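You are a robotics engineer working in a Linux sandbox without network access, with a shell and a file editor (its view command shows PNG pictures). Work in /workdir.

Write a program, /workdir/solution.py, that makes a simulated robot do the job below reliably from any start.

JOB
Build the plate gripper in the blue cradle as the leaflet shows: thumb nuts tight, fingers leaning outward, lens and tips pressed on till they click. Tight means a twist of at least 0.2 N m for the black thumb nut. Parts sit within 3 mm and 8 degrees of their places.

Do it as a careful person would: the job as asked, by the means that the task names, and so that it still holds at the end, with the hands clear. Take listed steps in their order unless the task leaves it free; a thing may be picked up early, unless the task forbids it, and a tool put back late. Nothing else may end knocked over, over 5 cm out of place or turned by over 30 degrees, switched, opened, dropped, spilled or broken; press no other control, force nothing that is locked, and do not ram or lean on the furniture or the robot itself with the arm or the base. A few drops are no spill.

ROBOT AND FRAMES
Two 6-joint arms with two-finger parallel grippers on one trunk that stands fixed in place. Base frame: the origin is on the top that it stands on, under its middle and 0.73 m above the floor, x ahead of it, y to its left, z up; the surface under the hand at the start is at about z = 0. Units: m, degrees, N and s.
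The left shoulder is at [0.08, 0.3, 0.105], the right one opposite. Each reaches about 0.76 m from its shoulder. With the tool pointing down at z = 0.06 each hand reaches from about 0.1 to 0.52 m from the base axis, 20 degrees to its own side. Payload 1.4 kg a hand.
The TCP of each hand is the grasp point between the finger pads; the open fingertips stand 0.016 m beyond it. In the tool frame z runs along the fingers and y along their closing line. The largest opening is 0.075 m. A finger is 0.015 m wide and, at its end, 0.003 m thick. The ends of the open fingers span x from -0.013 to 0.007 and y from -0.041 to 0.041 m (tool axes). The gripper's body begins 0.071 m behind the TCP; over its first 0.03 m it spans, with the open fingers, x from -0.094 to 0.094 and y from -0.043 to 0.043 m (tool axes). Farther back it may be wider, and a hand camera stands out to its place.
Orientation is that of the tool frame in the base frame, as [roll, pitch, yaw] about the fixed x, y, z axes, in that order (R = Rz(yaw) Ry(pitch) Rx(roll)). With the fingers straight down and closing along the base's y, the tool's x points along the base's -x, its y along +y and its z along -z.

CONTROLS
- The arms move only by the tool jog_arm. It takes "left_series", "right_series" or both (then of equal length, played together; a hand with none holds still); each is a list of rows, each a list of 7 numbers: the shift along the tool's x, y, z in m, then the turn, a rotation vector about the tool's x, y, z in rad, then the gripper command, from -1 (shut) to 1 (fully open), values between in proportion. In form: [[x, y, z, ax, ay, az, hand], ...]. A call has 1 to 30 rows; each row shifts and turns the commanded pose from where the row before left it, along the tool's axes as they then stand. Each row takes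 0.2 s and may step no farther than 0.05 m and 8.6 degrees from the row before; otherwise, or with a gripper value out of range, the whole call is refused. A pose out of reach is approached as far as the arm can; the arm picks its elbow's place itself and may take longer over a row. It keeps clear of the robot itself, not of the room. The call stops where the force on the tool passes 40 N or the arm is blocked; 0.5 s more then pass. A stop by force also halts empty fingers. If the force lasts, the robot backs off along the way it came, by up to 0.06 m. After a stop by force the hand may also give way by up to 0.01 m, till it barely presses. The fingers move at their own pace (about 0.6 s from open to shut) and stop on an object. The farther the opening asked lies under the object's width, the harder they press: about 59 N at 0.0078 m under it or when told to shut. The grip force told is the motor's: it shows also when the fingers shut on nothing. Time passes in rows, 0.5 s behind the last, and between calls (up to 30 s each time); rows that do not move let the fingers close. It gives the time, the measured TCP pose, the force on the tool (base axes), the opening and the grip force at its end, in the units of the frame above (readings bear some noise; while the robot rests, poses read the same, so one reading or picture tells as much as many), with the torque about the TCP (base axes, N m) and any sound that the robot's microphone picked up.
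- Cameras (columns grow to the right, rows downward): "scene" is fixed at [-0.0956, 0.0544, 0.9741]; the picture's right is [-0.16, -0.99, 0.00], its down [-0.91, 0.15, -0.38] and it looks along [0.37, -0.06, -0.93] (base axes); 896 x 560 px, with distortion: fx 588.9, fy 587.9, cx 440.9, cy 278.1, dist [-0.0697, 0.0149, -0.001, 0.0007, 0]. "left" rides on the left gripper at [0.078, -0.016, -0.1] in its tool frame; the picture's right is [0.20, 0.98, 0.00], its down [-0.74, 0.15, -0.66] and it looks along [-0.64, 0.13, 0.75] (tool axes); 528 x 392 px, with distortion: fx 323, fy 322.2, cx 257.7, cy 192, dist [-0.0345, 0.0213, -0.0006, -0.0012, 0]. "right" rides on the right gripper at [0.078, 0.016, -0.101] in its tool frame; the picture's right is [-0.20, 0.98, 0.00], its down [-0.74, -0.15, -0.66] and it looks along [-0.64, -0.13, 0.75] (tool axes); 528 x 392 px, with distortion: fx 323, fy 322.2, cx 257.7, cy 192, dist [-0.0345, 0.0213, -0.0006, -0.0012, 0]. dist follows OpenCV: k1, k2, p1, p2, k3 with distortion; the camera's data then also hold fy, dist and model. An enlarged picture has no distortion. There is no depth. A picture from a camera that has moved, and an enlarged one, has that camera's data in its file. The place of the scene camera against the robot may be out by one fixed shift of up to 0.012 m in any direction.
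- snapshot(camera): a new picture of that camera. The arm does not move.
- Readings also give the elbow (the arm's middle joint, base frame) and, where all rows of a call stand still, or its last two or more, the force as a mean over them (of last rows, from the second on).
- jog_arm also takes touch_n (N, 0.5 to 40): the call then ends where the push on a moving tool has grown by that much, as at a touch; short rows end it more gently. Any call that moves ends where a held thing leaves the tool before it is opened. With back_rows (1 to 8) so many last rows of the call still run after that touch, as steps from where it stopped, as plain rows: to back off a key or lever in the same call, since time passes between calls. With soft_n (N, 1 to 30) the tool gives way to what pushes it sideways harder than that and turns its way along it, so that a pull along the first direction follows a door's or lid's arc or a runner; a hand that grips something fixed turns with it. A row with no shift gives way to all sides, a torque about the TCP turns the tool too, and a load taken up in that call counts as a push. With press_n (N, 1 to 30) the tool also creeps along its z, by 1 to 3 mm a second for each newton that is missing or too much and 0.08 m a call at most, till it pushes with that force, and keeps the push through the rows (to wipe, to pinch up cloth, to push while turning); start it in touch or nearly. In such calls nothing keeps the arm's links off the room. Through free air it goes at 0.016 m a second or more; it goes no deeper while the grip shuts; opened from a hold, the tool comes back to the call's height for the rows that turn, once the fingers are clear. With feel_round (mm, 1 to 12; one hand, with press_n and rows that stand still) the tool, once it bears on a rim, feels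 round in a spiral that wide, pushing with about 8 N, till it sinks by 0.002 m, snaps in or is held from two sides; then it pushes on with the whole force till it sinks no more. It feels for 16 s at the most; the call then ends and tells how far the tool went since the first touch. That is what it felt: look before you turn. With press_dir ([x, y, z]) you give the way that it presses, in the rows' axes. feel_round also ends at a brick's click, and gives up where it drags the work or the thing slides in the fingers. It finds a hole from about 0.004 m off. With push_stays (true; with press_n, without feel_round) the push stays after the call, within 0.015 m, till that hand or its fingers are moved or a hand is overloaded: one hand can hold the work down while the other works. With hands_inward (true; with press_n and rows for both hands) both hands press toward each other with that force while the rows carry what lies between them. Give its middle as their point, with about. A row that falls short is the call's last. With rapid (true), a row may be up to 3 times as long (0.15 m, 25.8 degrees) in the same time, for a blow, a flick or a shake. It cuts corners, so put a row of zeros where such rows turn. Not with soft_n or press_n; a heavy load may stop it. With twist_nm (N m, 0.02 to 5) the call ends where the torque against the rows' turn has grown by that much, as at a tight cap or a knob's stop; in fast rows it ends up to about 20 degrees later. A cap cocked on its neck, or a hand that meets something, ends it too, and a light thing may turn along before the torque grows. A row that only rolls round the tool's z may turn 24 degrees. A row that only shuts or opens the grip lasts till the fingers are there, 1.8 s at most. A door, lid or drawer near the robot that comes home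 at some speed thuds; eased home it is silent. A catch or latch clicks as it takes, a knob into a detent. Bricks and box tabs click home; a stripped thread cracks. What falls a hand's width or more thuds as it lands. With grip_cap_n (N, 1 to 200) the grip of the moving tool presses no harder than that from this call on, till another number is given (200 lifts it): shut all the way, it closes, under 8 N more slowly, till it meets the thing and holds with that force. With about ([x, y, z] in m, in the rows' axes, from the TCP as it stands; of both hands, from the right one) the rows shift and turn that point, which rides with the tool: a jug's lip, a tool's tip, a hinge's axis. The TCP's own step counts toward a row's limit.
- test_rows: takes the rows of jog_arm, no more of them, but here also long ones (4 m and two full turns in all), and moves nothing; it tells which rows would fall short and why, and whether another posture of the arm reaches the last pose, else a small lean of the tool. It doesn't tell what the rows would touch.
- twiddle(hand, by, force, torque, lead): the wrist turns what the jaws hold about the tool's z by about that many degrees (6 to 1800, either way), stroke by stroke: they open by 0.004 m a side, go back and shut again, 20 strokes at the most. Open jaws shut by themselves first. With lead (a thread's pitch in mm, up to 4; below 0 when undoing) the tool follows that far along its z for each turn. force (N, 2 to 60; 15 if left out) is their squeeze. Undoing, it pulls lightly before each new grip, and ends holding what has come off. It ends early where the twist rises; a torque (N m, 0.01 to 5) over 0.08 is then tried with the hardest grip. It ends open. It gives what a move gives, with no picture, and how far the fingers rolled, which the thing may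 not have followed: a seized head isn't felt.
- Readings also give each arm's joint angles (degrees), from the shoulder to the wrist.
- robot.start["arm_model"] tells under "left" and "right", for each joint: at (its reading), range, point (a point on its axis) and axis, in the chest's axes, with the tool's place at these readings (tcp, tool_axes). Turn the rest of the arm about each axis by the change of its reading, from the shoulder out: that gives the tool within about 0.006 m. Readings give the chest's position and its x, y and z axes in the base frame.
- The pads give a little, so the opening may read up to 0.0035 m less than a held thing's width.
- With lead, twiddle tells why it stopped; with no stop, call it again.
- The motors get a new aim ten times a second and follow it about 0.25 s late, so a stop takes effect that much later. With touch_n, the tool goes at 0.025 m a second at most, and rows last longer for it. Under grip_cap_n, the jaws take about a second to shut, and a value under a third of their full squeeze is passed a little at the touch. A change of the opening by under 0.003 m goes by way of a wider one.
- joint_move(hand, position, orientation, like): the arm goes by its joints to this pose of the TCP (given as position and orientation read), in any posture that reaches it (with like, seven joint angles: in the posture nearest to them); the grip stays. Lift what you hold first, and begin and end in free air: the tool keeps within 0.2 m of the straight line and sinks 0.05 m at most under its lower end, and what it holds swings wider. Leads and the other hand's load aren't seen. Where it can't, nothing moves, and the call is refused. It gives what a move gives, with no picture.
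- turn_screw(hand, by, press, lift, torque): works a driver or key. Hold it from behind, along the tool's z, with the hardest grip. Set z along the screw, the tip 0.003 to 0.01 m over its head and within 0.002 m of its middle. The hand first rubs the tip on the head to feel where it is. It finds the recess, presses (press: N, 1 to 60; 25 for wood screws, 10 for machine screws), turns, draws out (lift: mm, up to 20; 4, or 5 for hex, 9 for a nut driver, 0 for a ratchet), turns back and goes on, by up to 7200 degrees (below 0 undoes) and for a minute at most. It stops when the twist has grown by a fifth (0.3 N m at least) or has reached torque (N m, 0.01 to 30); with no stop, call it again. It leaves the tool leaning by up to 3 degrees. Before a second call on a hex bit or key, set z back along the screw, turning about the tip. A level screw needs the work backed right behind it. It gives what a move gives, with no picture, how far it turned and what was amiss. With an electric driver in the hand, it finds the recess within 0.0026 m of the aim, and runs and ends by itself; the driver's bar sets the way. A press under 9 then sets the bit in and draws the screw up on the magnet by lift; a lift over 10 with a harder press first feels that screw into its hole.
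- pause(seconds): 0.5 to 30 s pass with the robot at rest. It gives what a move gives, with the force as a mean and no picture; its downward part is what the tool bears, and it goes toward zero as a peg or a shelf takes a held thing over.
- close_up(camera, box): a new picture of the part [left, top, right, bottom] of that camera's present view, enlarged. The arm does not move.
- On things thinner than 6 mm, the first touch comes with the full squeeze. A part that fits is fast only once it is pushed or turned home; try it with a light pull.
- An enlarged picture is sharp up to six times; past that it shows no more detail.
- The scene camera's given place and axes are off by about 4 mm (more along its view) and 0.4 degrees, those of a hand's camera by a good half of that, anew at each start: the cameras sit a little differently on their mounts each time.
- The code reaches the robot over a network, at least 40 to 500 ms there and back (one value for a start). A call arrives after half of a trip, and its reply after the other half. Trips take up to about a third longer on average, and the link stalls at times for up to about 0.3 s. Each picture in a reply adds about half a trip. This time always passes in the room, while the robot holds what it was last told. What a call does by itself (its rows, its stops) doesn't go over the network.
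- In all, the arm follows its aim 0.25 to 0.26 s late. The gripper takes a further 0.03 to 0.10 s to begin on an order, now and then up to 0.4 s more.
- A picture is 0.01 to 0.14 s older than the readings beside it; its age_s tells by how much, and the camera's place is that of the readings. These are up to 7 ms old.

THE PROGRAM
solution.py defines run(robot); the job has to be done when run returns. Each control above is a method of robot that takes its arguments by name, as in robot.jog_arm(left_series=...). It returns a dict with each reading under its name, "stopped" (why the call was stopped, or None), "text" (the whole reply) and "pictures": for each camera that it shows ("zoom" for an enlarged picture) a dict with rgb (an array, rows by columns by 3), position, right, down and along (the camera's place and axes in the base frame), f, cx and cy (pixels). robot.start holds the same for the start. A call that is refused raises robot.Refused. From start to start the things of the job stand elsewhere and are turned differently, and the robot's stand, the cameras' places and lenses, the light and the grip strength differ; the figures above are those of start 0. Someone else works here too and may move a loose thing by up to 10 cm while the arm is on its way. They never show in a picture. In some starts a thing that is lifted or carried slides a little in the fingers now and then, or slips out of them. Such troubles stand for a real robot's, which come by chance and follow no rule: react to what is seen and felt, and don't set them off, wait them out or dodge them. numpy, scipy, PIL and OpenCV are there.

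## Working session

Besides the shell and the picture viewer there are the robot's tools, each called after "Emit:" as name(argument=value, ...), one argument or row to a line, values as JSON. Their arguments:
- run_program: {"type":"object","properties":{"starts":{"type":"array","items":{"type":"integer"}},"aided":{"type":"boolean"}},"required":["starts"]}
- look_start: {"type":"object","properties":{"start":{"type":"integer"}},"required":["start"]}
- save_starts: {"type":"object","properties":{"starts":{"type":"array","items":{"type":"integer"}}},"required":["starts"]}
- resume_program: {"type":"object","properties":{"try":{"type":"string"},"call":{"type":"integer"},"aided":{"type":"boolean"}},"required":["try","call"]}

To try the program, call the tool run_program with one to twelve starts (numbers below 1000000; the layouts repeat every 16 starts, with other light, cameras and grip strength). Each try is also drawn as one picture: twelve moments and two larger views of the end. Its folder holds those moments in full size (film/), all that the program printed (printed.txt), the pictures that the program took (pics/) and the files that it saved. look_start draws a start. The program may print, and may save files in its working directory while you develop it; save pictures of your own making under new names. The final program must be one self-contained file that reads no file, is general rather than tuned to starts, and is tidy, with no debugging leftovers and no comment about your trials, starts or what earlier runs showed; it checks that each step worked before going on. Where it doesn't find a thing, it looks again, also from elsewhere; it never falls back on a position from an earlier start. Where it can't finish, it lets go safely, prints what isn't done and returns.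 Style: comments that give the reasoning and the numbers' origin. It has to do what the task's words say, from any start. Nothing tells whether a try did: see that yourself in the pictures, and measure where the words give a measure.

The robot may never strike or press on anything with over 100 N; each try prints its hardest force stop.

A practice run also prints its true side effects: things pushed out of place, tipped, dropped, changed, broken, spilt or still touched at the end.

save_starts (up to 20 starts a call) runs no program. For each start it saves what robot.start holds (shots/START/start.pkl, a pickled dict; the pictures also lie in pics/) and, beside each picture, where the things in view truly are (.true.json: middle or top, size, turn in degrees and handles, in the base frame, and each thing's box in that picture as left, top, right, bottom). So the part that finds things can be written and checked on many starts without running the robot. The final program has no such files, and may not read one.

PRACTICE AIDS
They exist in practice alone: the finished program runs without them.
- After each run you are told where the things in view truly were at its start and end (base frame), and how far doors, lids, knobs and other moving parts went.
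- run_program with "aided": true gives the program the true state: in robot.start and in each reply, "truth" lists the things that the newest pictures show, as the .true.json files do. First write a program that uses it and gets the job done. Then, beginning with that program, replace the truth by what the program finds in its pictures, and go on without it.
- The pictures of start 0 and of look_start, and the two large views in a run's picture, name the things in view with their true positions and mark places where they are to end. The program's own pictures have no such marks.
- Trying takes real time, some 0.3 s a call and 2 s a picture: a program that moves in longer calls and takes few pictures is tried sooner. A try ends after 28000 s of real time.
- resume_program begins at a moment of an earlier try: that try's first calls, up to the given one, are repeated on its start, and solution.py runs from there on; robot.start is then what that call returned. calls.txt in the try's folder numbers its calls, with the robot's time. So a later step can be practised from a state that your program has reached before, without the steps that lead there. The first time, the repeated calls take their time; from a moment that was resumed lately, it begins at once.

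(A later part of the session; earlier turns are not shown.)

```bash
cd /workdir/src; cat g_kinds.py h_room.py
```

```text
from f_table import *  # build: skip


# ----------------------------------------------------------------------------
# What the leaflet says about each kind of part, and how to hold it
# ----------------------------------------------------------------------------

DOWN = np.diag([-1.0, 1.0, -1.0])
TIP_Z = 14.5 * MM  # the fingertips meet the table with the TCP this high
ALONG, ACROSS, ANY, FINE = (0, 180), (90, 270), range(0, 360, 15), range(0, 360, 6)
TILTS = (-12, 0, 8, 16, 24, 32, 40, 48)
# Close by the arm's base the tool leans outward, to keep the camera off the shoulder. Far out a part is taken
# by its top, with the tool nearly level; at the very end of the reach also rolled, to keep the camera off the table.
OUTWARD, STEEP, BANKS = (-20, -26, -32), (48, 52, 56, 60, 64), (-40, -30, -20, -10, 10, 20, 30, 40)
TOPS = {"motor": (0, 26, 28, ALONG), "housing": (0, 16, 52, ALONG), "disc": (0, 9, 28, ACROSS), "slider": (9, 24, 12, ALONG),
        "cover": (0, 13, 22, FINE), "nut": (0, 9, 25, FINE), "lens": (0, 5.5, 22, FINE), "finger": (14, 54.5, 7.9, FINE),
        "tip": (0, 10.5, 17, FINE)}
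# How the parts that can topple then lie: toward which of their sides they have fallen and by how many degrees, till
# their outline met the table; and where they can be held (x, z, width).
TOPPLED = {"motor": [(0, 90, 0, 22, 28), (90, 90, 0, 22, 44)], "nut": [(0, 90, 0, 11, 25)], "lens": [(0, 90, 0, 10, 22)],
           "finger": [(0, 79, 7.5, 33, 13.9), (180, 115.5, 13, 47, 13.9), (90, 98, 14, 60, 7.9), (270, 98, 14, 60, 7.9)],
           "tip": [(0, 90, 0, 11, 17)]}
WEIGHTS = {"motor": 1.6, "housing": 3.5, "cover": 1.4}  # N, by the wrist's reading; the rest weigh too little to matter

# The root of the area that a part covers in a picture, in mm at its distance: least and most.
PATCHES = {"motor": (25, 90), "housing": (35, 220), "disc": (12, 45), "slider": (14, 70), "cover": (35, 220),
           "nut": (12, 40), "lens": (9, 35), "finger": (12, 75), "tip": (8, 30)}


class Grasp:
    """A pose of the tool in a part's frame. Grasps of one family differ only by the part's symmetry."""

    def __init__(self, G, width, cost, family, fits):
        self.G, self.width, self.cost, self.family, self.fits = G, width, cost, family, fits


class Side:
    """A way for a toppled part to lie: its pose, and grasps for standing it up.

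    The hand cannot always turn it all the way; it may leave it in one of the leans, from which it rocks upright.
    """

    def __init__(self, kind, azimuth, fall, x, z, width):
        def fallen(angle):
            R = spin(1, angle * DEG) @ spin(2, -azimuth * DEG)
            return pose(R, -(kind.shape.corners @ R[2]).min() * EZ)

        self.pose, self.leans = fallen(fall), [fallen(angle) for angle in (0, 6, 12)]
        hold = move(self.pose, np.array([x, 0, z]) * MM)
        grips = [(0, max(hold[2] / MM - 5.5, 1.5), width, ALONG, 0, False)]  # the pads' middle is 5.5 mm over their ends
        self.grasps = [Grasp(inv(self.pose) @ flat(*hold[:2], 0) @ g.G, g.width, 0, (*g.family, i), False)
                       for i, g in enumerate(kind.grasps_of(grips, OUTWARD + (-36, 40, 44, 48, 52), (0,)))]


class Kind:
    """grips: (x of the middle, height of the fingertips, width, headings, cost, fit for mounting), in mm.

    A heading is the direction from the hand's camera to the fingers; they close
    across it and may tilt about their closing line. seats: (x, z, yaw) in the
    frame of the part below. entry and clear: how far over its seat the part's
    close fit begins, and where it is clear of all that is below; rest: where
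    a thread or a catch stops it.
    """

    def __init__(self, name, title, colour, period, grips, below, seats, entry, clear=0, rest=0):
        self.name, self.title, self.colour, self.shape = name, title, colour, SHAPES[name]
        self.period, self.below, self.entry, self.clear = period, below, entry * MM, max(entry, clear) * MM
        self.seats = [flat(x * MM, 0, yaw * DEG, z * MM) for x, z, yaw in seats]
        self.blocks = blocks_of(HOUSING_BLOCKS if name == "housing" else self.shape.lofts)
        self.rest, self.weight, self.patch = rest * MM, WEIGHTS.get(name, 0.0), PATCHES[name]
        self.height = self.shape.corners[:, 2].max()
        self.ends = np.outer(BOTH, EX) * self.shape.corners[:, 0].max() * (.8 if period else 0)
        self.swing = min(MM / max(self.ends[0, 0], 1e-9), 5 * DEG)  # the yaw that moves its ends by 1 mm
        self.grasps = self.grasps_of(grips, TILTS, (0,))
        top = [(*TOPS[name], 1, False)]
        self.stretches = self.grasps_of(grips, OUTWARD + STEEP[1:], (0,)) + self.grasps_of(top, STEEP, (0,))
        self.pinches = self.grasps_of(top, STEEP, BANKS)
        self.sides = [Side(self, *side) for side in TOPPLED.get(name, ())]

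    def grasps_of(self, grips, tilts, banks):
        grasps = []
        for (x, z, width, headings, cost, fits), tilt, bank in itertools.product(grips, tilts, banks):
            s, c = np.sin(tilt * DEG), np.cos(tilt * DEG)
            pad = np.array([(5 * s - 1) * MM, 0, TIP_Z - 4 * MM])  # on the part's axis
            low = (TIP_Z - pad[2]) * c + max((6.7 * MM - pad[0]) * s, (-6 * MM - pad[0]) * s)  # down to the lowest corner
            low += max((width / 2 + 11) * s * abs(np.sin(bank * DEG)) + 1 - z, 0) * MM  # rolled, one open jaw hangs lower
            for heading in headings:
                R = spin(2, heading * DEG) @ spin(1, -tilt * DEG) @ DOWN @ spin(2, bank * DEG)
                G = pose(R, np.array([x * MM, 0, z * MM + low]) - R @ pad)
                family = (x, z, width, bank, tilt, heading % self.period if self.period else 0)
                grasps.append(Grasp(G, width * MM, cost + ((tilt - 6) / 22) ** 2 + (bank / 15) ** 2, family, fits))
        return grasps

    def twin(self, T, like):
        """Of the poses that the part's symmetry makes alike, the one nearest to like."""
        turn = yaw_of(inv(T) @ like)
        period = self.period * DEG
        return T @ flat(0, 0, np.round(turn / period) * period if period else turn)


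def blocks_of(lofts):
    """A box or an upright cylinder round each solid loft: middle, half sizes and corner radius."""
    blocks = []
    for sections, sign, _ in lofts:
        points = np.concatenate(sections) * MM
        half = np.ptp(points, axis=0) / 2
        if sign > 0:
            blocks.append([*(points.min(0) + half), *half, half[0] if len(sections[0]) in (16, 32) else 0])
    return np.array(blocks)


HOUSING_BLOCKS = (
    [box(0, 180, 52, 0, 8)] + [box(0, 132, 8.2, 8, 17, y=21.9 * s) for s in BOTH]
    + [box(0, 132, 4.1, 17, 24.4, y=24 * s) for s in BOTH] + [box(78 * s, 24, 52, 8, 24.4) for s in BOTH]
    + [peg(78 * s, 5.6, 24.4, 40.2) for s in BOTH])

KINDS = {kind.name: kind for kind in (  # in the leaflet's order
    Kind("motor", "drive motor", "plain", 180,
         [(0, 19, 28, ALONG, 0, True), (0, 19, 44, ACROSS, .2, True)], "cradle", [(0, 8, 0)], 14),
    Kind("housing", "housing", "plain", 180,
         [(x, 8, 52, ALONG, abs(x) / 20, x == 0) for x in (0, 30, -30)], "cradle", [(0, 42, 0)], 7.2, 16.2),
    Kind("disc", "crank disc", "gold", 180, [(0, 1.8, 32, ANY, 0, True)], "motor", [(0, 42, 0)], 8.2),
    Kind("slider", "jaw slider", "red", 360,
         [(9, 9.5, 16, ALONG, 0, True), (9, 9.5, 14, ACROSS, .1, True)],
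         "housing", [(23.5, 17, 0), (-23.5, 17, 180)], 7.4),
    Kind("cover", "cover", "plain", 180, [(0, 8.5, 22, ANY, 0, True)], "housing", [(0, 24.4, 0)], 15.8, 26.6),
    Kind("nut", "thumb nut", "black", 0, [(0, 5, 25, ANY, 0, True)], "housing", [(78, 30.4, 0), (-78, 30.4, 0)], 9.8, rest=6.6),
    Kind("lens", "lamp lens", "green", 0, [(0, 2.5, 22, ANY, 0, True)], "cover", [(0, 20, 0)], 7.2, rest=3.5),
    Kind("finger", "finger", "plain", 360,
         [(0, 5, 24, ALONG, 0, True), (7, 25, 13.9, ALONG, .8, True), (14, 54.5, 7.9, ANY, 2, False)],
         "slider", [(9, 22, 0)], 12),
    Kind("tip", "finger tip", "orange", 0, [(0, 2.5, 17, ANY, 0, True)], "finger", [(14, 52.6, 0)], 11.3, rest=4),
)}
CRADLE_BLOCKS = blocks_of(CRADLE.lofts[:7])
NEEDED = {"motor": 1, "housing": 1, "disc": 1, "slider": 2, "cover": 1, "nut": 2, "lens": 1, "finger": 2, "tip": 2}
from g_kinds import *  # build: skip


# ----------------------------------------------------------------------------
# What stands where, and ways for the arms between it all
# ----------------------------------------------------------------------------

class Part:
    def __init__(self, kind, T, score=1.0):
        self.kind, self.T, self.score = kind, T, score
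        self.seat = None  # once it is mounted
        self.slack = False  # of a nut that is on its stud but not yet tight

    @property
    def solid(self):
        return self.kind.shape, self.T

    @property
    def side(self):
        """How it lies, if it has toppled."""
        return next((side for side in self.kind.sides if side.pose[2, :3] @ self.T[2, :3] > .95), None)

    @property
    def resting(self):
        """Its pose without the errors of measuring: level, and on the table unless it clearly lies on something."""
        lie = self.side.pose if self.side else np.eye(4)
        T = self.T @ inv(lie)
        return level(T, T[2, 3] * (T[2, 3] > .006)) @ lie


class Seat:
    """A place for a part on the part below, or on the cradle."""

    def __init__(self, below, offset):
        self.below, self.offset = below, offset


# The jaw's foot is a long beam that the hand's camera does not see; the room it takes is read off side views.
JAW_ROOM = [(-68, -97, 7, 3, 31), (-50, -97, 7, 3, 27), (-41, -64, 7, 2.4, 20)] + JAW[2:]


@functools.lru_cache(64)
def hand_points(width):
    """Points on both faces of the jaws, as x, y, z and radius in the tool frame."""
    z, x0, x1, y0, y1 = np.array(JAW_ROOM).T
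    points = []
    for level in (TIP_Z / MM, 10, 5, 0, -6, -14, -23, -32, -41, -50, -60):
        low, high, inner, outer = (np.interp(level, z, v) for v in (x0, x1, y0, y1))
        for x in np.linspace(low, high, int((high - low) / (5 if level > -15 else 11)) + 2):
            points += [(x, s * (width / MM / 2 + y), level, 0) for s in BOTH for y in (inner, outer)]
    return np.array(points) * MM


# Balls round the gripper's body (tool frame, mm), and round the robot's camera pole (base frame, m).
BODY = np.array([(x, y, -86, 21) for x in (-78, -44, -8) for y in (-28, 0, 28)]
                + [(-44, 0, -120, 38), (-44, 0, -150, 38), (20, 0, -110, 12), (50, 0, -108, 12)]) * MM
POLE = np.array([(.02, 0, .02, .065), (.02, 0, .075, .05)]
                + [(.02 - .3 * t, 0, .075 + t, .04) for t in np.arange(.04, .5, .04)])
BASE_PLATE = np.array([.042, .105])  # half the size of the plate under each arm
TRUNK = np.r_[POLE, [[*base[:2], z, .05] for base in BASES.values() for z in (.02, .08, .14)]]


def behind_trunk(eyes, spots, margin=0.0):
    """Which lines of sight pass through the pole or an arm's base."""
    ray, blocked = spots - eyes, False
    for ball in TRUNK:
        t = np.clip(((ball[:3] - eyes) * ray).sum(-1) / (ray * ray).sum(-1), 0, 1)
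        blocked |= np.linalg.norm(eyes + t[..., None] * ray - ball[:3], axis=-1) < ball[3] + margin
    return blocked


def arm_balls(arm, Q):
    """Balls round the gripper's body, the camera and the links (the last seven) for each posture."""
    T, P, axes = chain(arm.base, Q)
    local = np.r_[BODY, [[.084, arm.mount[1, 3], -.108, .0165]]]
    links = [P[:, 4] - .035 * axes[:, 4], P[:, 3]] + [P[:, 3] + t * (P[:, 2] - P[:, 3]) for t in (.25, .5, .75, 1)]
    links += [P[:, 2] + t * (P[:, 1] - P[:, 2]) for t in (.25, .5, .75, 1)] + [P[:, 0] + .04 * EZ]
    radii = np.r_[local[:, 3], .048, .042, .04, .04, .045, .05, .045, .04, .04, .045, .045]
    return np.concatenate([move(T, local[:, :3]), np.stack(links, 1)], 1), radii, len(local)


def block_distance(points, block, T):
    p = np.abs(move(inv(T).astype(np.float32), points) - block[:3].astype(np.float32))
    x, y, z = p[..., 0] - (block[3] - block[6]), p[..., 1] - (block[4] - block[6]), p[..., 2] - block[5]
    side = np.hypot(np.maximum(x, 0), np.maximum(y, 0)) + np.minimum(np.maximum(x, y), 0) - block[6]
    return np.hypot(np.maximum(side, 0), np.maximum(z, 0)) + np.minimum(np.maximum(side, z), 0)


PARKED = 35
DROOP = np.array([0, 2.5, 0, 0, 0, 0]) * DEG  # a moving shoulder trails some three times as far as a resting one


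def stance(arm, azimuth, wrist=84):
    """The drawn-in posture for looking over the table; the azimuth counts outward. Both are in degrees."""
    return np.array([arm.side * azimuth, -15, 108, wrist, 0, 0]) * DEG + arm.errors[0]


class Room:
    def __init__(self, arms):
        self.arms, self.parts = arms, []
        self.cradle = self.leaflet = None
        self.outline = None  # the table's edges as rows (nx, ny, d); walls stand behind some of them
        self.floor = 0.0  # raised while the parts' places are not known

    def solids(self, skip=()):
        return [(CRADLE, self.cradle)] + [p.solid for p in self.parts if p not in skip]

    def blocks(self, skip=()):
        return [(CRADLE_BLOCKS, self.cradle)] + [(p.kind.blocks, p.T) for p in self.parts if p not in skip]

    def hidden(self, spot, eyes, skip=(), margin=0.0):
        """From which of the eyes a spot cannot be seen."""
        solids = self.solids(skip) + [(SCREEN, self.leaflet @ BOARD_LEAN)]
        blocked = [shape.hides(move(inv(T), eyes), move(inv(T), spot)) for shape, T in solids]
        return np.any(blocked, 0) | behind_trunk(eyes, spot, margin)

    def mounted(self):
        return [p for p in self.parts if p.seat]

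    def pose_of(self, seat):
        return (seat.below.T if seat.below else self.cradle) @ seat.offset

    def clearance(self, arm, Q, width, held=None, skip=(), also=(), floor=None, now=False):
        """The least distance, for each posture, of arm and held part from all else.

        held: (kind, pose in the tool); also: further (blocks, pose) pairs to keep clear of. The other
        arm is taken as it stands now, or else as parked.
        """
        Q = np.reshape(Q, (-1, 6))
        result, ok = np.full(len(Q), -1.0), ~np.isnan(Q).any(1)
        if not ok.any():
            return result
        balls, radii, n = arm_balls(arm, Q[ok])
        local = hand_points(round(width, 3))[:, :3]
        if held:
            local = np.r_[local, move(held[1], held[0].shape.P[::max(1, len(held[0].shape.P) // 200)])]
        fine = move(forward(arm.base, Q[ok]), local).astype(np.float32)
        X = np.concatenate([fine, balls[:, :-5].astype(np.float32)], 1)
        r = np.r_[np.zeros(len(local)), radii[:-5]].astype(np.float32)
        least = (X[..., 2] - r).min(1) - (self.floor if floor is None else floor)
        low, high = (X - r[:, None]).min(1) - .03, (X + r[:, None]).max(1) + .03
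        for blocks, T in self.blocks(skip) + list(also):
            for block, middle in zip(blocks, move(T, blocks[:, :3])):
                size = np.abs(T[:3, :3]) @ block[3:6]
                i = np.flatnonzero(((middle + size > low) & (middle - size < high)).all(1))
                if len(i):
                    least[i] = np.minimum(least[i], (block_distance(X[i], block, T) - r).min(1))
        # The leaflet, the walls and the robot itself are known less well, and get extra room.
        X, r = np.concatenate([fine[:, ::3], balls[:, :-5]], 1), np.r_[np.zeros(len(local[::3])), radii[:-5]]
        board = np.array([.1, 0, .11, .1, BOARD_WIDTH / 2, .2, 0])
        least = np.minimum(least, (block_distance(X, board, self.leaflet @ BOARD_LEAN) - r).min(1) - .006)
        inside = -(X[..., :2] @ self.outline[:, :2].T + self.outline[:, 2]).max(-1) - r
        home = .2 - np.linalg.norm(X[..., :2] - arm.base[:2], axis=-1) - r
        least = np.minimum(least, np.maximum(inside, home).min(1))
        other = next(a for a in self.arms if a is not arm)
        q = other.q if now else stance(other, PARKED)
        centres, sizes, _ = arm_balls(other, q[None])
        fingers = move(forward(other.base, q), [-.03, 0, -.035])
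        others = np.r_[POLE, np.c_[centres[0], sizes + .015], [[*fingers, .075]]]
        for ball in others:
            least = np.minimum(least, (np.linalg.norm(X - ball[:3], axis=-1) - r).min(1) - ball[3])
        # The robot keeps the hand off its own upper arm and base, and goes by its readings in that.
        # Its margin varies from none to 10 mm, so this room counts half.
        read = Q[ok] - arm.errors[0]
        balls = arm_balls(arm, read)[0]
        X = np.concatenate([move(forward(arm.base, read), local[::3]), balls[:, :n]], 1)
        for k in range(-5, 0):
            apart = np.linalg.norm(X - balls[:, k, None], axis=-1) - r[:X.shape[1]] - radii[k]
            least = np.minimum(least, apart.min(1) / 2 - .0005)
        result[ok] = least
        return result

    def reach(self, arm, T):
        """Joint angles for each pose, the tool leant away from the shoulder as little as it must be."""
        T = np.reshape(T, (-1, 4, 4))
        d = T[:, :3, 3] - arm.base
        H = spin(2, np.arctan2(d[:, 1], d[:, 0]))[:, None]
        R = H @ spin(1, -np.arange(0, 50, 2) * DEG) @ np.swapaxes(H, -1, -2) @ T[:, None, :3, :3]
        Q = arm.solve(pose(R, T[:, None, :3, 3]), 2.5 * DEG)
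        return Q[np.arange(len(Q)), np.isnan(Q).any(-1).argmin(1)]

    def rise(self, arm, q, height):
        """Postures from q straight up, drawing in a little where the arm is stretched."""
        T = forward(arm.base, q)
        steps = np.linspace(0, height, int(height / .012) + 2)[1:, None]
        for inward in (0, .4, .8):
            Q = self.reach(arm, shifted(T, steps * (EZ + inward * unit((arm.base - T[:3, 3]) * [1, 1, 0]))))
            if not np.isnan(Q).any():
                return [q] + list(Q) * bool(height)
        return None

    def route(self, arm, goal, width, held=None, skip=()):
        """A way to the goal: up, across by the joints, and down; as low as leaves 15 mm of room.

        If it can be done, there is also room for a shoulder that trails on the way, and an empty hand
        crosses over the tallest loose part, as that may have been moved.
        """
        tallest = max([p.kind.height for p in self.parts if not p.seat and not held], default=0)
        start, best = arm.q, (-1, None)
        z0, z1 = forward(arm.base, np.array([start, goal]))[:, 2, 3]
        ends = self.clearance(arm, [start, goal], width, held, skip, now=True)
        ends_of_swing = [(q[0], q[5]) for q in (start, goal)]  # stops on the way, drawn in: (azimuth, roll)
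        vias = [[], [np.mean(ends_of_swing, 0)], ends_of_swing]
        vias += [[(arm.side * azimuth * DEG, q[5]) for q in (start, goal)] for azimuth in (-30, 10)]
        for via, level in itertools.product(vias, (None, 0, .02, .045, .07, .1, .135, .17)):
            if level is None:
                up, down = [start], [goal]
            else:
                top = max(z0, z1, level + min(z0, z1)) + .2 * level
                up, down = self.rise(arm, start, top - z0), self.rise(arm, goal, top - z1)
            if up is None or down is None:
                continue
            stops = [up[-1]] + [np.r_[azimuth, np.array([-12, 92, 78, 0]) * DEG, roll] for azimuth, roll in via]
            across = [q for a, b in zip(stops, stops[1:] + down[-1:]) for q in between(arm, a, b, bool(held))]
            path = up[1:] + up[-1:] * (len(up) > 1) + across + down[::-1] * (len(down) > 1)
            # Near its ends the way need only be as free as they are; the need grows with the distance from them.
            p = forward(arm.base, np.array([start] + path))[:, :3, 3]
            swung = np.abs(np.diff([start] + path, axis=0)).max(1) * .05
            gone = np.cumsum(np.maximum(np.linalg.norm(np.diff(p, axis=0)[:, :2], axis=1), swung))
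            need = np.minimum(.015, np.minimum(min(ends[0], .003) - .001 + .3 * gone,
                                               min(ends[1], .003) - .001 + .3 * (gone[-1] - gone)))
            spare = (self.clearance(arm, path, width, held, skip, now=True) - need).min()
            if spare >= 0:
                midway = np.minimum(gone, gone[-1] - gone) > .04
                drooping = self.clearance(arm, np.array(path)[midway] + DROOP, width, held, skip, now=True) - .01
                spare = np.r_[0, drooping, p[1:, 2][midway] - TIP_Z - tallest - .005].min() / 100
            if spare >= 0:
                return path
            best = max(best, (spare, path), key=lambda b: b[0])
        if best[0] < -.009:
            raise NoWay("no free way for the %s arm" % arm.hand)
        return best[1]

    def viewpoints(self, arm, target, distances, width, held=None):
        """Free postures whose camera has the target in the open part of its picture, beyond the fingers."""
        d = target - arm.base
        grid = np.array(list(itertools.product(range(-105, 106, 15), range(0, 46, 9), (-18, 0, 18), distances)))
        roll, lean, swing = grid[:, :3].T * DEG
        R = spin(2, np.arctan2(d[1], d[0])) @ spin(1, -lean) @ spin(0, swing) @ spin(2, roll) @ DOWN
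        seen = arm.mount[:3, 3] + grid[:, 3:] * unit(np.array([-.38, .08 * arm.side, .92]))
        Q = arm.solve(pose(R, target - (R @ seen[..., None])[..., 0]), 5 * DEG)
        Q = Q[~np.isnan(Q).any(1)]
        return Q[self.clearance(arm, Q, width, held) > .02]


def between(arm, a, b, gently=False):
    """Postures from a to b by the joints, one a row, starting and ending slowly."""
    p = forward(arm.base, np.linspace(a, b, 9))[:, :3, 3]
    length = np.linalg.norm(np.diff(p, axis=0), axis=1).max() * 8
    turn = np.linalg.norm(rotvec(forward(arm.base, a)[:3, :3].T @ forward(arm.base, b)[:3, :3]))
    rows = max(length / (.024 if gently else .032), max(turn, np.abs(b - a).max()) / (6.3 * DEG))
    speed = np.minimum(np.minimum(np.arange(1, rows + 3), np.arange(1, rows + 3)[::-1]) / 2.5, 1)
    return list(a + np.cumsum(speed)[:, None] / speed.sum() * (b - a))
```

```bash
cd /workdir/src; cat j_plan.py
```

```text
from i_survey import *  # build: skip


# ----------------------------------------------------------------------------
# Choosing a hand and a grasp that suit both where a part is and where it goes
# ----------------------------------------------------------------------------

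HOVER = 8 * MM  # over the first touch, for the first look at a seat
LOOK_HEIGHT = .045  # from here the camera sees past the jaws to what they will take
TAKE_GAPS, LEAVE_GAPS = (7 * MM, 4.5 * MM, 2.5 * MM), (3.5 * MM, 2 * MM)  # between each open jaw and the part
NUT_OPENING = .042  # swinging back round a nut, the hand strays by up to 6 mm
DETOUR = 3.5  # the cost of putting a part down on the way; a good grasp costs under 1


def rise_over(kind, T, tools):
    """How far tools must rise for their fingertips to be 10 mm over a part."""
    return move(T, kind.shape.corners)[:, 2].max() + .01 - tools[..., 2, 3] - TIP_Z * tools[..., 2, 2]


def shakiness(q):
    """0 for a well bent elbow, 1 at 42 degrees: nearly straight, it and the shoulder set each other off."""
    return np.maximum(60 - q[..., 2] / DEG, 0) / 18


class Plan:
    """target is the part's pose at its destination; opening and release are the widths at both ends."""

    def __init__(self, cost, arm, part, grasp, opening, target, release):
        self.cost, self.arm, self.part, self.grasp = cost, arm, part, grasp
        self.opening, self.target, self.release = opening, target, release

    @property
    def space(self):
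        return (self.opening - self.grasp.width) / 2


class Planner(Surveyor):
    def __init__(self, robot):
        super().__init__(robot)
        self.failures = []  # (arm, pose of its tool) for each grasp that went wrong

    def ratings(self, arm, part, T, grasps, gaps, lift):
        """For each grasp of the part at the pose T: its cost (infinite if it cannot be done) and opening."""
        tools = T @ np.array([g.G for g in grasps])
        heights = np.r_[[0 * tools[:, 0, 0]], np.linspace(.004, lift + 0 * tools[:, 0, 0], 4)].T
        Q = arm.solve(shifted(tools[:, None], heights[..., None] * EZ), 4 * DEG)
        widths = np.array([g.width for g in grasps])
        costs, openings = np.full(len(grasps), np.inf), widths.copy()
        reachable = ~np.isnan(Q).any((1, 2))
        for width, space in itertools.product(set(widths), gaps):
            i = np.flatnonzero(reachable & (widths == width) & (costs > .3))
            opening = min(width + 2 * space, FULL_OPENING)
            room = self.clearance(arm, Q[i, 1:], opening, skip=[part], floor=-1).reshape(-1, 4).min(1)
            own = self.clearance(arm, Q[i, 0], opening, skip=[part], also=[(part.kind.blocks, T)], floor=0)
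            cost = (np.maximum(6 - room / MM, 0) / 3) ** 2 + (gaps[0] - space) / (4 * MM)
            better = (room > 1.2 * MM) & (own > .7 * MM) & (cost < costs[i])
            costs[i[better]], openings[i[better]] = cost[better], opening
        # A stretched arm is soft, and a joint near its end leaves no room for corrections.
        read = np.nan_to_num(Q) - arm.errors[0]
        spare = np.minimum(read - LIMITS[:, 0], LIMITS[:, 1] - read).min((1, 2)) / DEG
        radius = np.linalg.norm(tools[:, :2, 3] - arm.base[:2], axis=1)
        costs += (np.maximum(10 - spare, 0) / 8) ** 2 + (np.maximum(radius - .35, 0) / .2) ** 2 + shakiness(read[:, 0]) ** 2
        for failed in (U for a, U in self.failures if a is arm):  # like within about 20 mm or 25 degrees
            costs += 2.5 * np.exp(-np.sum(((tools - failed) * [1.6, 1.6, 1.6, 50]) ** 2, axis=(1, 2)))
        return costs + (read[:, 0, 4] / (70 * DEG)) ** 2 + (read[:, 0, 5] / (250 * DEG)) ** 2, openings

    def takings(self, arm, part, T, grasps):
        """(cost, grasp, opening) for each grasp that takes the part from the pose T. The camera should see it."""
        tools = T @ np.array([g.G for g in grasps])
        costs, openings = self.ratings(arm, part, T, grasps, TAKE_GAPS, rise_over(part.kind, T, tools))
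        for height in (0, LOOK_HEIGHT):
            eyes = (tools @ arm.mount)[:, :3, 3] + height * EZ
            costs += 3 * self.hidden(move(T, part.kind.shape.centre), eyes, [part])
        return [taking for taking in zip(costs, grasps, openings) if taking[0] < np.inf]

    def leavings(self, arm, part, T, grasps):
        """The best grasp of each family for leaving the part at T: family -> (cost, grasp, opening)."""
        gaps, lift = (LEAVE_GAPS, part.kind.clear + HOVER) if T[2, 3] else (TAKE_GAPS, 0)
        costs, openings = self.ratings(arm, part, T, grasps, gaps, max(lift, .02))
        return {grasps[i].family: (costs[i] + grasps[i].cost, grasps[i], openings[i])
                for i in np.argsort(-costs) if costs[i] < np.inf}

    def turning(self, nut):
        """The hand and the grasp for screwing a nut. Strokes of half a turn need thirteen headings in a row."""
        options = []
        for arm, tilt in itertools.product(self.arms, TILTS):
            grasps = [g for g in nut.kind.grasps if g.family[4] == tilt]
            costs, _ = self.ratings(arm, nut, nut.resting, grasps, [(NUT_OPENING - grasps[0].width) / 2], .03)
            i = costs.argmin()
            free = np.roll(costs < np.inf, -i)
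            run = np.argmin(np.r_[free, False]) + np.argmin(np.r_[free[::-1], False])
            if run > 2:
                options.append((costs[i] + grasps[i].cost + (max(13 - run, 0) / 4) ** 2, arm, grasps[i]))
        if not options:
            raise Trouble("neither hand can turn the thumb nut")
        return min(options, key=lambda option: option[0])[1:]

    def cheapest(self, part, T, takings, leavings):
        """The best plan that joins one arm's taking of the part to its leaving it at T."""
        best = Plan(np.inf, *[None] * 6)
        for arm in takings:
            for cost, grasp, opening in takings[arm]:
                more, last, release = leavings[arm].get(grasp.family, (np.inf, None, None))
                if .6 * cost + more < best.cost:
                    best = Plan(.6 * cost + more, arm, part, grasp, opening, T @ last.G @ inv(grasp.G), release)
        return best

    def plan(self, part, seat):
        """The best way to the seat, or else to a free spot from which there is a good one: (plan, is direct)."""
        kind = part.kind
        at_seat = {arm: self.leavings(arm, part, seat, [g for g in kind.grasps if g.fits]) for arm in self.arms}
        for grasps in [part.side.grasps] if part.side else [kind.grasps, kind.grasps + kind.stretches]:
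            takings = {arm: ways for arm in self.arms if (ways := self.takings(arm, part, part.resting, grasps))}
            if any(cost < DETOUR for ways in takings.values() for cost, _, _ in ways):
                break
        families = {grasp.family for ways in takings.values() for _, grasp, _ in ways}
        grasps = [g for g in grasps if g.family in families]
        direct = self.cheapest(part, seat, takings, at_seat)
        best = (direct.cost, direct, True)
        enough = DETOUR + 1 + min([way[0] for ways in at_seat.values() for way in ways.values()], default=np.inf)
        tilt = min((family[4] for family in families), default=0) * DEG
        leans = part.side.leans if part.side else [np.eye(4)]
        places = (spot @ lean for lean in leans for spot in self.spots(part, tilt))
        for i, T in enumerate(places if takings and direct.cost > enough else []):
            first = self.cheapest(part, T, takings, {arm: self.leavings(arm, part, T, grasps) for arm in takings})
            if first.cost < np.inf:
                again = {arm: self.takings(arm, part, level(T), kind.grasps) for arm in self.arms}
                second = self.cheapest(part, seat, again, at_seat)
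                best = min(best, (DETOUR + .3 * first.cost + second.cost, first, False), key=lambda b: b[0])
            if best[0] < enough + i / 4:  # the longer the search, the less choosy
                break
        if best[0] < np.inf:
            return best[1:]
        pinches = [Plan(cost, arm, part, grasp, opening, part.T, opening) for arm in self.arms if not part.side
                   for cost, grasp, opening in self.takings(arm, part, part.resting, kind.pinches)]
        if not pinches:
            raise NoWay("neither hand can bring the %s to its place" % kind.title)
        return min(pinches, key=lambda plan: plan.cost), False

    def stranded(self, part):
        """Would the gripper, built up to this part, leave no fair way to take it? If so, returns a seat for it."""
        parts, self.parts = self.parts, []
        for kind in list(KINDS.values())[:list(KINDS).index(part.kind.name) + 1]:
            belows = [self.cradle] if kind.below == "cradle" else [p.T for p in self.parts if p.kind.name == kind.below]
            self.parts += [Part(kind, T @ offset) for T in belows for offset in kind.seats]
        fair = any(cost < 1.5 * DETOUR for grasps in (kind.grasps, kind.stretches) for arm in self.arms
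                   for cost, _, _ in self.takings(arm, part, part.resting, grasps))
        seat, self.parts = self.parts[-1].T, parts
        return None if fair else seat

    def spots(self, part, tilt):
        """Poses on bare table, with 25 mm round the part; first those that suit a tool with that tilt."""
        spots, radius = GRID[::8, ::8].reshape(-1, 3), max(.28, .5 * tilt)  # a level tool needs a stretched arm
        radii = np.sort([np.linalg.norm(spots - arm.base, axis=1) for arm in self.arms], 0)
        order = np.abs(radii[0] - radius) + .6 * np.maximum(radii[1] - radius - .14, 0)
        order += .15 * np.linalg.norm(spots - part.T[:3, 3], axis=1)
        order += 2 * np.maximum(.2 - np.linalg.norm(spots - POLE[0, :3], axis=1), 0)
        turns = itertools.cycle(np.arange(0, 360, 15)[np.arange(24) * 7 % 24] * DEG)
        poses = (flat(*spots[i, :2], next(turns)) for i in np.argsort(order)[:150] for _ in range(2))
        free = (T for T in poses if self.on_table(move(T, 1.4 * part.kind.shape.corners)).all()
                and self.is_free(part.kind, T, [part], .025))
        return itertools.islice(free, 40)
```

```bash
cd /workdir/src; cat k_hand.py
```

```text
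from j_plan import *  # build: skip


# ----------------------------------------------------------------------------
# Finding a part again, taking it up and putting it down
# ----------------------------------------------------------------------------

STILL_THERE = .33  # the score that confirms a part where it is expected
EMPTY = .003  # jaws that are closer than this hold nothing
STAR = np.r_[np.eye(3), -np.eye(3)]


def around(shape, T, margin):
    """Points that frame a shape in a picture."""
    return (move(T, shape.corners[::3])[:, None] + margin * STAR).reshape(-1, 3)


def finer(path):
    """The path with a posture put in between each two."""
    return [q for a, b in zip(path, path[1:]) for q in ((a + b) / 2, b)]


class Load:
    """A part in a hand. H is its pose in the tool frame; score is how well it fitted there."""

    def __init__(self, arm, part, H, score):
        self.arm, self.part, self.kind, self.H, self.score = arm, part, part.kind, H, score

    @property
    def T(self):
        return self.arm.tool @ self.H


class Handler(Planner):
    def __init__(self, robot):
        super().__init__(robot)
        self.load = None
        self.trying = None  # the arm and the pose of its tool, for the step in hand
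        self.visited = []  # where parts have been looked for

    def use(self, arm):
        for other in self.arms:
            if other is not arm:
                self.park(other)

    def go(self, arm, T):
        """Travel to a pose of the tool, or as near to its lean as the arm gets."""
        goal = self.reach(arm, T)[0]
        if np.isnan(goal).any():
            raise NoWay("the %s hand cannot reach that far" % arm.hand)
        load = self.load
        self.travel(arm, goal, load and (load.kind, load.H), [load.part] if load else [])

    def lift(self, arm, height):
        path = self.rise(arm, arm.q, height)
        if path is None:
            raise Trouble("the %s hand cannot rise" % arm.hand)
        arm.follow(finer(path))

    # -- looking for parts ---------------------------------------------------

    def lacking(self):
        return [kind for kind in KINDS.values() if self.missing(kind.name) > 0]

    def lose(self, part):
        """Note that a part is not where it was thought to be. What the old views show no longer holds."""
        self.parts.remove(part)
        self.leads[part.kind] = part.T[:3, 3] * [1, 1, 0]
        self.bare *= np.linalg.norm(GRID - self.leads[part.kind], axis=2) > .2
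        self.views, self.visited = [], []

    def refresh(self, view):
        """Forget the loose parts that are not where they were, and look for all that are missing."""
        for part in [p for p in self.parts if not p.seat]:
            shape, others, distance = part.kind.shape, self.solids([part]), np.linalg.norm(part.T[:3, 3] - view.eye)
            if distance > .4 or self.hidden(move(part.T, shape.centre), view.eye[None], [part], .02)[0]:
                continue
            if Edges(view, shape, part.T, others).seen > .7:
                T, score, _ = search(view, shape, [part.T], .015, ON_TABLE, others)
                if score < STILL_THERE or coloured(view, part.kind, T, others) < .3:
                    log("gone", part.kind.name, part.T[:3, 3], score, coloured(view, part.kind, T, others))  # build: skip
                    show(view, [(shape, T)], "gone")  # build: skip
                    self.lose(part)
                elif score > FOUND and distance < .28:
                    part.T, part.score = T, score
        self.find_parts([view])
        if self.lacking():
            self.views.append(view)
            self.bare += ground_map([view], "table")
        view.forget()

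    def face(self, spot, used):
        """Bring a camera to the handiest view of a spot that is not from the places used. Returns its arm."""
        options = []
        for arm in self.arms:
            Q = self.viewpoints(arm, spot, (.2, .27, .35, .45), 0)
            eyes = (forward(arm.base, Q) @ arm.mount)[:, :3, 3]
            sight = eyes - spot
            cost = np.abs(Q - arm.q).sum(1) / 8 + np.abs(Q[:, 4]) + 8 * np.linalg.norm(sight, axis=1) - unit(sight)[:, 2]
            cost += shakiness(Q) / 2
            for eye in used:
                cost += 2 * (np.linalg.norm(eyes - eye, axis=1) < .08)
            options += zip(cost + 3 * self.hidden(spot + .01 * EZ, eyes), itertools.repeat(arm), Q)
        for _, arm, q in sorted(options, key=lambda option: option[0])[:12:3]:
            with contextlib.suppress(NoWay):
                self.use(arm)
                arm.aim = 0.0
                self.travel(arm, q)
                return arm
        return None

    def next_spot(self):
        """Where to look: where a part was last, then at patches of its colour, then at what was seen least."""
        unseen = (self.on_table(GRID) / (1 + 20 * self.bare)).astype(np.float32)
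        for blocks, T in self.blocks():
            for block in blocks:
                unseen *= block_distance(GRID, block, T) > .015
        room = cv2.dilate(cv2.blur(unseen, (3, 3)), np.ones((7, 7))).ravel()  # is there room for a part near by?
        leads, patches = [self.leads[kind] for kind in self.lacking() if kind in self.leads], []
        for view, kind in itertools.product(self.views[::-1], self.lacking()):
            for size, u, whole in self.strangers(view, kind.colour):
                spot = view.ground(u, kind.height / 2)
                merit = room[np.abs(GRID - spot).sum(2).argmin()] + .5 * (kind.colour != "plain")  # shadows are plain too
                if kind.patch[0] < size / MM < kind.patch[1] and merit > .4:
                    patches.append((merit + .2 * whole - np.linalg.norm(spot - view.eye), spot))
        for spot in leads + [spot for _, spot in sorted(patches, key=lambda patch: -patch[0])]:
            if all(np.linalg.norm((spot - v)[:2]) > .04 for v in self.visited):
                return spot
        for v in self.visited:
            unseen *= .2 + .8 * (np.linalg.norm(GRID - v, axis=2) > .07)
        centres = [(self.cradle[:3, 3], .45, .1)] + [(lead, .15, 1) for lead in leads]
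        unseen *= sum(weight * np.exp(-(np.linalg.norm(GRID - c, axis=2) / reach) ** 2) for c, reach, weight in centres)
        return GRID[np.unravel_index(cv2.GaussianBlur(unseen, (0, 0), .025 / CELL).argmax(), unseen.shape)]

    def hunt(self, looks):
        """Look for the missing parts. Any place may hold the tallest of them, and the hands keep above that."""
        try:
            for _ in range(looks):
                if self.lacking():
                    self.floor = max(kind.height for kind in self.lacking())
                    self.look_at(self.next_spot())
        finally:
            self.floor = 0.0

    def take_stock(self):
        """Find the parts that the survey missed, and look again at those that it saw only faintly."""
        self.hunt(10)
        for part in list(self.parts):
            if part in self.parts and part.kind.colour == "plain" and part.score < FOUND + .06:
                self.look_at(move(part.T, part.kind.shape.centre))
        self.hunt(6)

    def look_at(self, spot):
        """Search a wide view and a close-up of a spot."""
        log("hunt", [k.name for k in self.lacking()], spot)  # build: skip
        self.visited.append(spot)
        arm = self.face(spot, [view.eye for view in self.views])
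        if arm:
            view = arm.look()
            self.refresh(view)
            show(view, self.solids(), "lookat")  # build: skip
            if self.lacking():
                view = arm.look(spot + .06 * STAR)
                self.find_parts([view])
                show(view, self.solids(), "lookclose")  # build: skip

    def locate(self, arm, part):
        """Measure a part in a close-up; False if it is not there."""
        kind, others = part.kind, self.solids([part])
        view = arm.look(around(kind.shape, part.T, .008))
        prior = loose(10, .15 if part.seat else .8, .3, 10)
        T, score, _ = search(view, kind.shape, turned(kind, part.resting), .01, prior, others)
        log("locate", kind.name, six(gap(part.T, kind.twin(T, part.T))), score)  # build: skip
        show(view, [(kind.shape, T)], "locate")  # build: skip
        if score > STILL_THERE:
            part.T = T if part.side else kind.twin(level(T, (part.T if part.seat else T)[2, 3]), part.T)
        return score > STILL_THERE

    # -- taking and leaving --------------------------------------------------

    def approach(self, plan):
        """Hover over the part and measure it. False if it, or what stands round it, is not as the plan had it."""
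        arm, part, kind = plan.arm, plan.part, plan.part.kind
        planned, tool = part.T, part.T @ plan.grasp.G
        self.trying = arm, tool
        self.use(arm)
        arm.aim = plan.opening
        over = rise_over(kind, planned, tool)
        heights = np.r_[np.linspace(max(over, LOOK_HEIGHT * tool[2, 2] ** 2), over, 4), max(over, LOOK_HEIGHT)]
        hovers = shifted(tool, np.outer(heights, EZ))
        free = self.clearance(arm, self.reach(arm, hovers), plan.opening) > .003
        hidden = self.hidden(planned[:3, 3] + kind.height / 4 * EZ, (hovers @ arm.mount)[:, :3, 3], [part])
        self.go(arm, hovers[np.argmax(2 * free - hidden) if free.any() else 3])
        self.refresh(arm.look())
        if part in self.parts and not self.locate(arm, part):
            self.lose(part)
        if part not in self.parts or np.abs(move(part.T, kind.ends) - move(planned, kind.ends)).max() > .006:
            return False
        return self.ratings(arm, part, part.resting, [plan.grasp], [plan.space], over)[0][0] < np.inf

    def take(self, plan):
        """Grip the part under the hand, and measure it in the jaws."""
        arm, part, kind, G = plan.arm, plan.part, plan.part.kind, plan.grasp.G
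        goal = part.T @ G
        over = shifted(goal, (rise_over(kind, part.T, goal) - .003) * EZ)
        arm.settle(over, np.zeros(3), (plan.space / MM / 2.5, 4, 1.5, 3), 8, .1)
        arm.follow(arm.line(shifted(goal, .001 * EZ), 5 * MM))
        tolerance = np.array([1.2, .9, .8, min(2, 2 * kind.swing / DEG)]) * (1 + shakiness(arm.q) / 2)
        arm.settle(goal, np.zeros(3), tolerance, 12, .1)
        log("at grasp", six(gap(goal, arm.tool)), arm.force)  # build: skip
        if arm.tool[2, 3] - goal[2, 3] > .003:
            raise Trouble("the jaws came down on something beside the %s" % kind.title)
        H = inv(arm.tool) @ part.T
        H = shifted(H, -move(H, G[:3, 3])[1] * EY)  # the jaws bring it to their middle
        self.grip(arm, kind, plan.grasp)
        view = arm.look(around(kind.shape, arm.tool @ H, .004))
        T, score, _ = fit([view], kind.shape, view.tool @ H, loose(1, .5, .7, 2), (8, 5, 3, 2, 1.3, .9), self.solids([part]))
        log("in hand", six(gap(view.tool @ H, T)), score)  # build: skip
        show(view, [(kind.shape, T), (jaws(round(arm.width, 4)), view.tool)], "hand")  # build: skip
        if score < STILL_THERE:
            raise Trouble("the %s does not lie in the jaws as it should" % kind.title)
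        self.load = Load(arm, part, inv(view.tool) @ T, score)
        arm.weight, arm.burden = kind.weight, move(self.load.H, kind.shape.centre)
        self.bare += 2 * (block_distance(GRID, kind.blocks[0], part.T) < .03)
        self.visited.append(part.T[:3, 3])  # the old views still show it there
        if part.resting[2, 3]:
            self.lift(arm, kind.clear + .004)
        self.trying = arm, plan.target @ G

    def drag(self, plan):
        """Draw the part under the hand 7 cm nearer, in a light, slanting pinch that would not bear lifting.

        The lower jaw bears on the table with 2 N, or the upper one would ride over the part. The part's
        foot trails behind, so the hand goes back a little at the end, which sets it upright again.
        """
        arm, part, goal = plan.arm, plan.part, plan.part.T @ plan.grasp.G
        arm.follow(arm.line(shifted(goal, rise_over(part.kind, part.T, goal) * EZ), 5 * MM))
        path = arm.line(shifted(goal, -.002 * EZ), 4 * MM)
        bearing = np.clip(np.arange(-len(path), 4) / 2 + .5, 0, 1)
        arm.follow(path + path[-1:] * 4, np.outer(bearing, -2 * EZ), TIP_Z * EZ, False)
        log("at pinch", six(gap(goal, arm.tool)), arm.force)  # build: skip
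        self.grip(arm, part.kind, plan.grasp, 12)
        self.load = Load(arm, part, inv(arm.tool) @ part.T, FOUND)
        path = arm.line(shifted(arm.tool, .07 * unit((arm.base - goal[:3, 3]) * [1, 1, 0])), 3 * MM)
        free = self.clearance(arm, path, arm.width, skip=[part], floor=-1) > 0
        path = path[:max(np.argmin(np.r_[free, False]), 6)]
        path += path[-2:-4:-1]
        arm.follow(path, np.tile(-EZ, (len(path), 1)), TIP_Z * EZ, False)
        log("dragged", len(path), six(gap(goal, arm.tool)), arm.force, arm.width / MM)  # build: skip
        show(arm.look(around(part.kind.shape, self.load.T, .012)), [(part.kind.shape, self.load.T)], "dragged")  # build: skip
        self.let_go(plan.release)
        self.lose(part)  # it may have rocked aside, or toppled

    def shift(self, plan):
        """Bring the part under the hand to a handier spot."""
        if plan.grasp in plan.part.kind.pinches:
            return self.drag(plan)
        self.take(plan)
        self.set_down(plan.target, plan.release)

    def grip(self, arm, kind, grasp, force=200):
        arm.grip(0.0, grip_cap_n=force)
        log("gripped", arm.width / MM, grasp.width / MM, arm.reply[arm.hand + "_finger_force"])  # build: skip
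        if not -.005 < arm.width - grasp.width < .003 + .015 * abs(arm.tool[2, 1]):  # slanting pads meet it sooner
            raise Trouble("the jaws closed to %.0f mm on the %s" % (arm.width / MM, kind.title))

    def watch_load(self, view, downs=(0, .002, .005), swings=(0, -5, 5, -12, 12)):
        """Measure the part in the hand again: it may have slid down (m), or swung about the closing line (degrees)."""
        load, tool = self.load, view.tool
        shape, before = load.kind.shape, tool @ load.H
        T, score, _ = fit([view], shape, before, loose(.4, .4, .7, 1))
        if score < .85 * load.score or np.abs(move(T, shape.corners) - move(before, shape.corners)).max() > .8 * MM:
            for down, swing in itertools.product(downs, swings):
                start = shifted(tool @ pose(spin(1, swing * DEG)) @ load.H, -down * EZ)
                other, better, _ = fit([view], shape, start, loose(2, 3, 5, 3), (8, 5, 3, 2, 1.3, .9))
                if better > score + .03:
                    T, score = other, better
        log("load", six(gap(before, T)), score, load.score)  # build: skip
        if len(downs) > 3: show(view, [(shape, T), (shape, before)], "load")  # build: skip
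        if score < .55 * load.score or load.arm.width < EMPTY:
            show(view, [(shape, T)], "shifted")  # build: skip
            raise Trouble("the %s has shifted in the jaws" % load.kind.title)
        load.H = inv(tool) @ T

    def let_go(self, opening):
        """Open, and rise till the fingertips are over the part and the camera sees it."""
        arm, part = self.load.arm, self.load.part
        part.T, self.load = self.load.T, None
        arm.release(opening)
        self.lift(arm, max(rise_over(part.kind, part.T, arm.tool), .03))

    def set_down(self, target, opening):
        load, arm = self.load, self.load.arm
        self.go(arm, shifted(target, .02 * EZ) @ inv(load.H))
        self.watch_load(arm.look(around(load.kind.shape, load.T, .006)))
        arm.follow(arm.line(shifted(target, -.001 * EZ) @ inv(load.H), 3 * MM))
        self.let_go(opening)
        load.part.T = level(load.part.T)

    def put_back(self):
        """Put the load on bare table. It may have shifted in the jaws; a small lean it puts right by itself."""
        load, arm = self.load, self.load.arm
        opening = min(arm.width + .01, FULL_OPENING)
        with contextlib.suppress(Trouble):
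            self.watch_load(arm.look(around(load.kind.shape, load.T, .025)), np.arange(0, .025, .004), range(-36, 37, 9))
        spots = np.reshape(list(self.spots(load.part, np.arccos(-load.H[2, 2]))), (-1, 1, 4, 4))
        upright = (spots @ flat(0, 0, np.arange(0, 360, 30) * DEG)).reshape(-1, 4, 4)
        for lean in (0, 5, -5, 10, -10, 15, -15):  # about the closing line
            targets = upright @ pose(rot(lean * DEG * load.H[1, :3]))
            Q = arm.solve(shifted(targets, .03 * EZ) @ inv(load.H), 8 * DEG)
            costs = np.abs(Q - arm.q).sum(1) + 2 * np.abs(Q[:, 4])
            for i in np.argsort(costs)[:60]:
                low = self.clearance(arm, arm.solve(targets[i] @ inv(load.H)), opening, skip=[load.part])
                if low > 0 and self.clearance(arm, Q[i], opening, skip=[load.part]) > .02:
                    log("put back", lean, targets[i][:3, 3], Q[i] / DEG)  # build: skip
                    self.go(arm, forward(arm.base, Q[i]))
                    return self.lower(targets[i])
        raise Trouble("there is no place to put the %s down" % load.kind.title)

    def lower(self, target):
        """Lower the load toward a pose on the table, step by step till it stays behind, and let it go."""
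        load, arm = self.load, self.load.arm
        for height in np.arange(load.T[2, 3] - .006, -.02, -.004):
            arm.follow(arm.line(shifted(target, height * EZ) @ inv(load.H), 3 * MM))
            log("  lowering", height / MM, load.T[2, 3] / MM, arm.force)  # build: skip
            if load.T[2, 3] > height + .004:
                break
        self.let_go(min(arm.width + .01, FULL_OPENING))
        load.part.T = level(load.part.T)

    def recover(self):
        """After a trouble: free the hands, note a part that has fallen, and put down one that is still held."""
        load = self.load
        if load and load.arm.width < EMPTY:
            log("recover: lost", load.kind.name, load.T[:3, 3])  # build: skip
            show(load.arm.look(), [(load.kind.shape, load.T)], "lost")  # build: skip
            load.part.T, load.arm.weight, self.load = load.T, 0.0, None
            self.lose(load.part)
        for arm in self.arms:
            if not arm.synced:
                arm.sync()
            holding = self.load and self.load.arm is arm
            if not holding and arm.aim < arm.width - EMPTY:
                arm.release(min(arm.width + .01, FULL_OPENING))
            if holding or self.clearance(arm, arm.q, arm.width)[0] < .015:
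                with contextlib.suppress(Trouble):  # as far as it goes
                    self.lift(arm, .04)
        if self.load:
            self.put_back()
```

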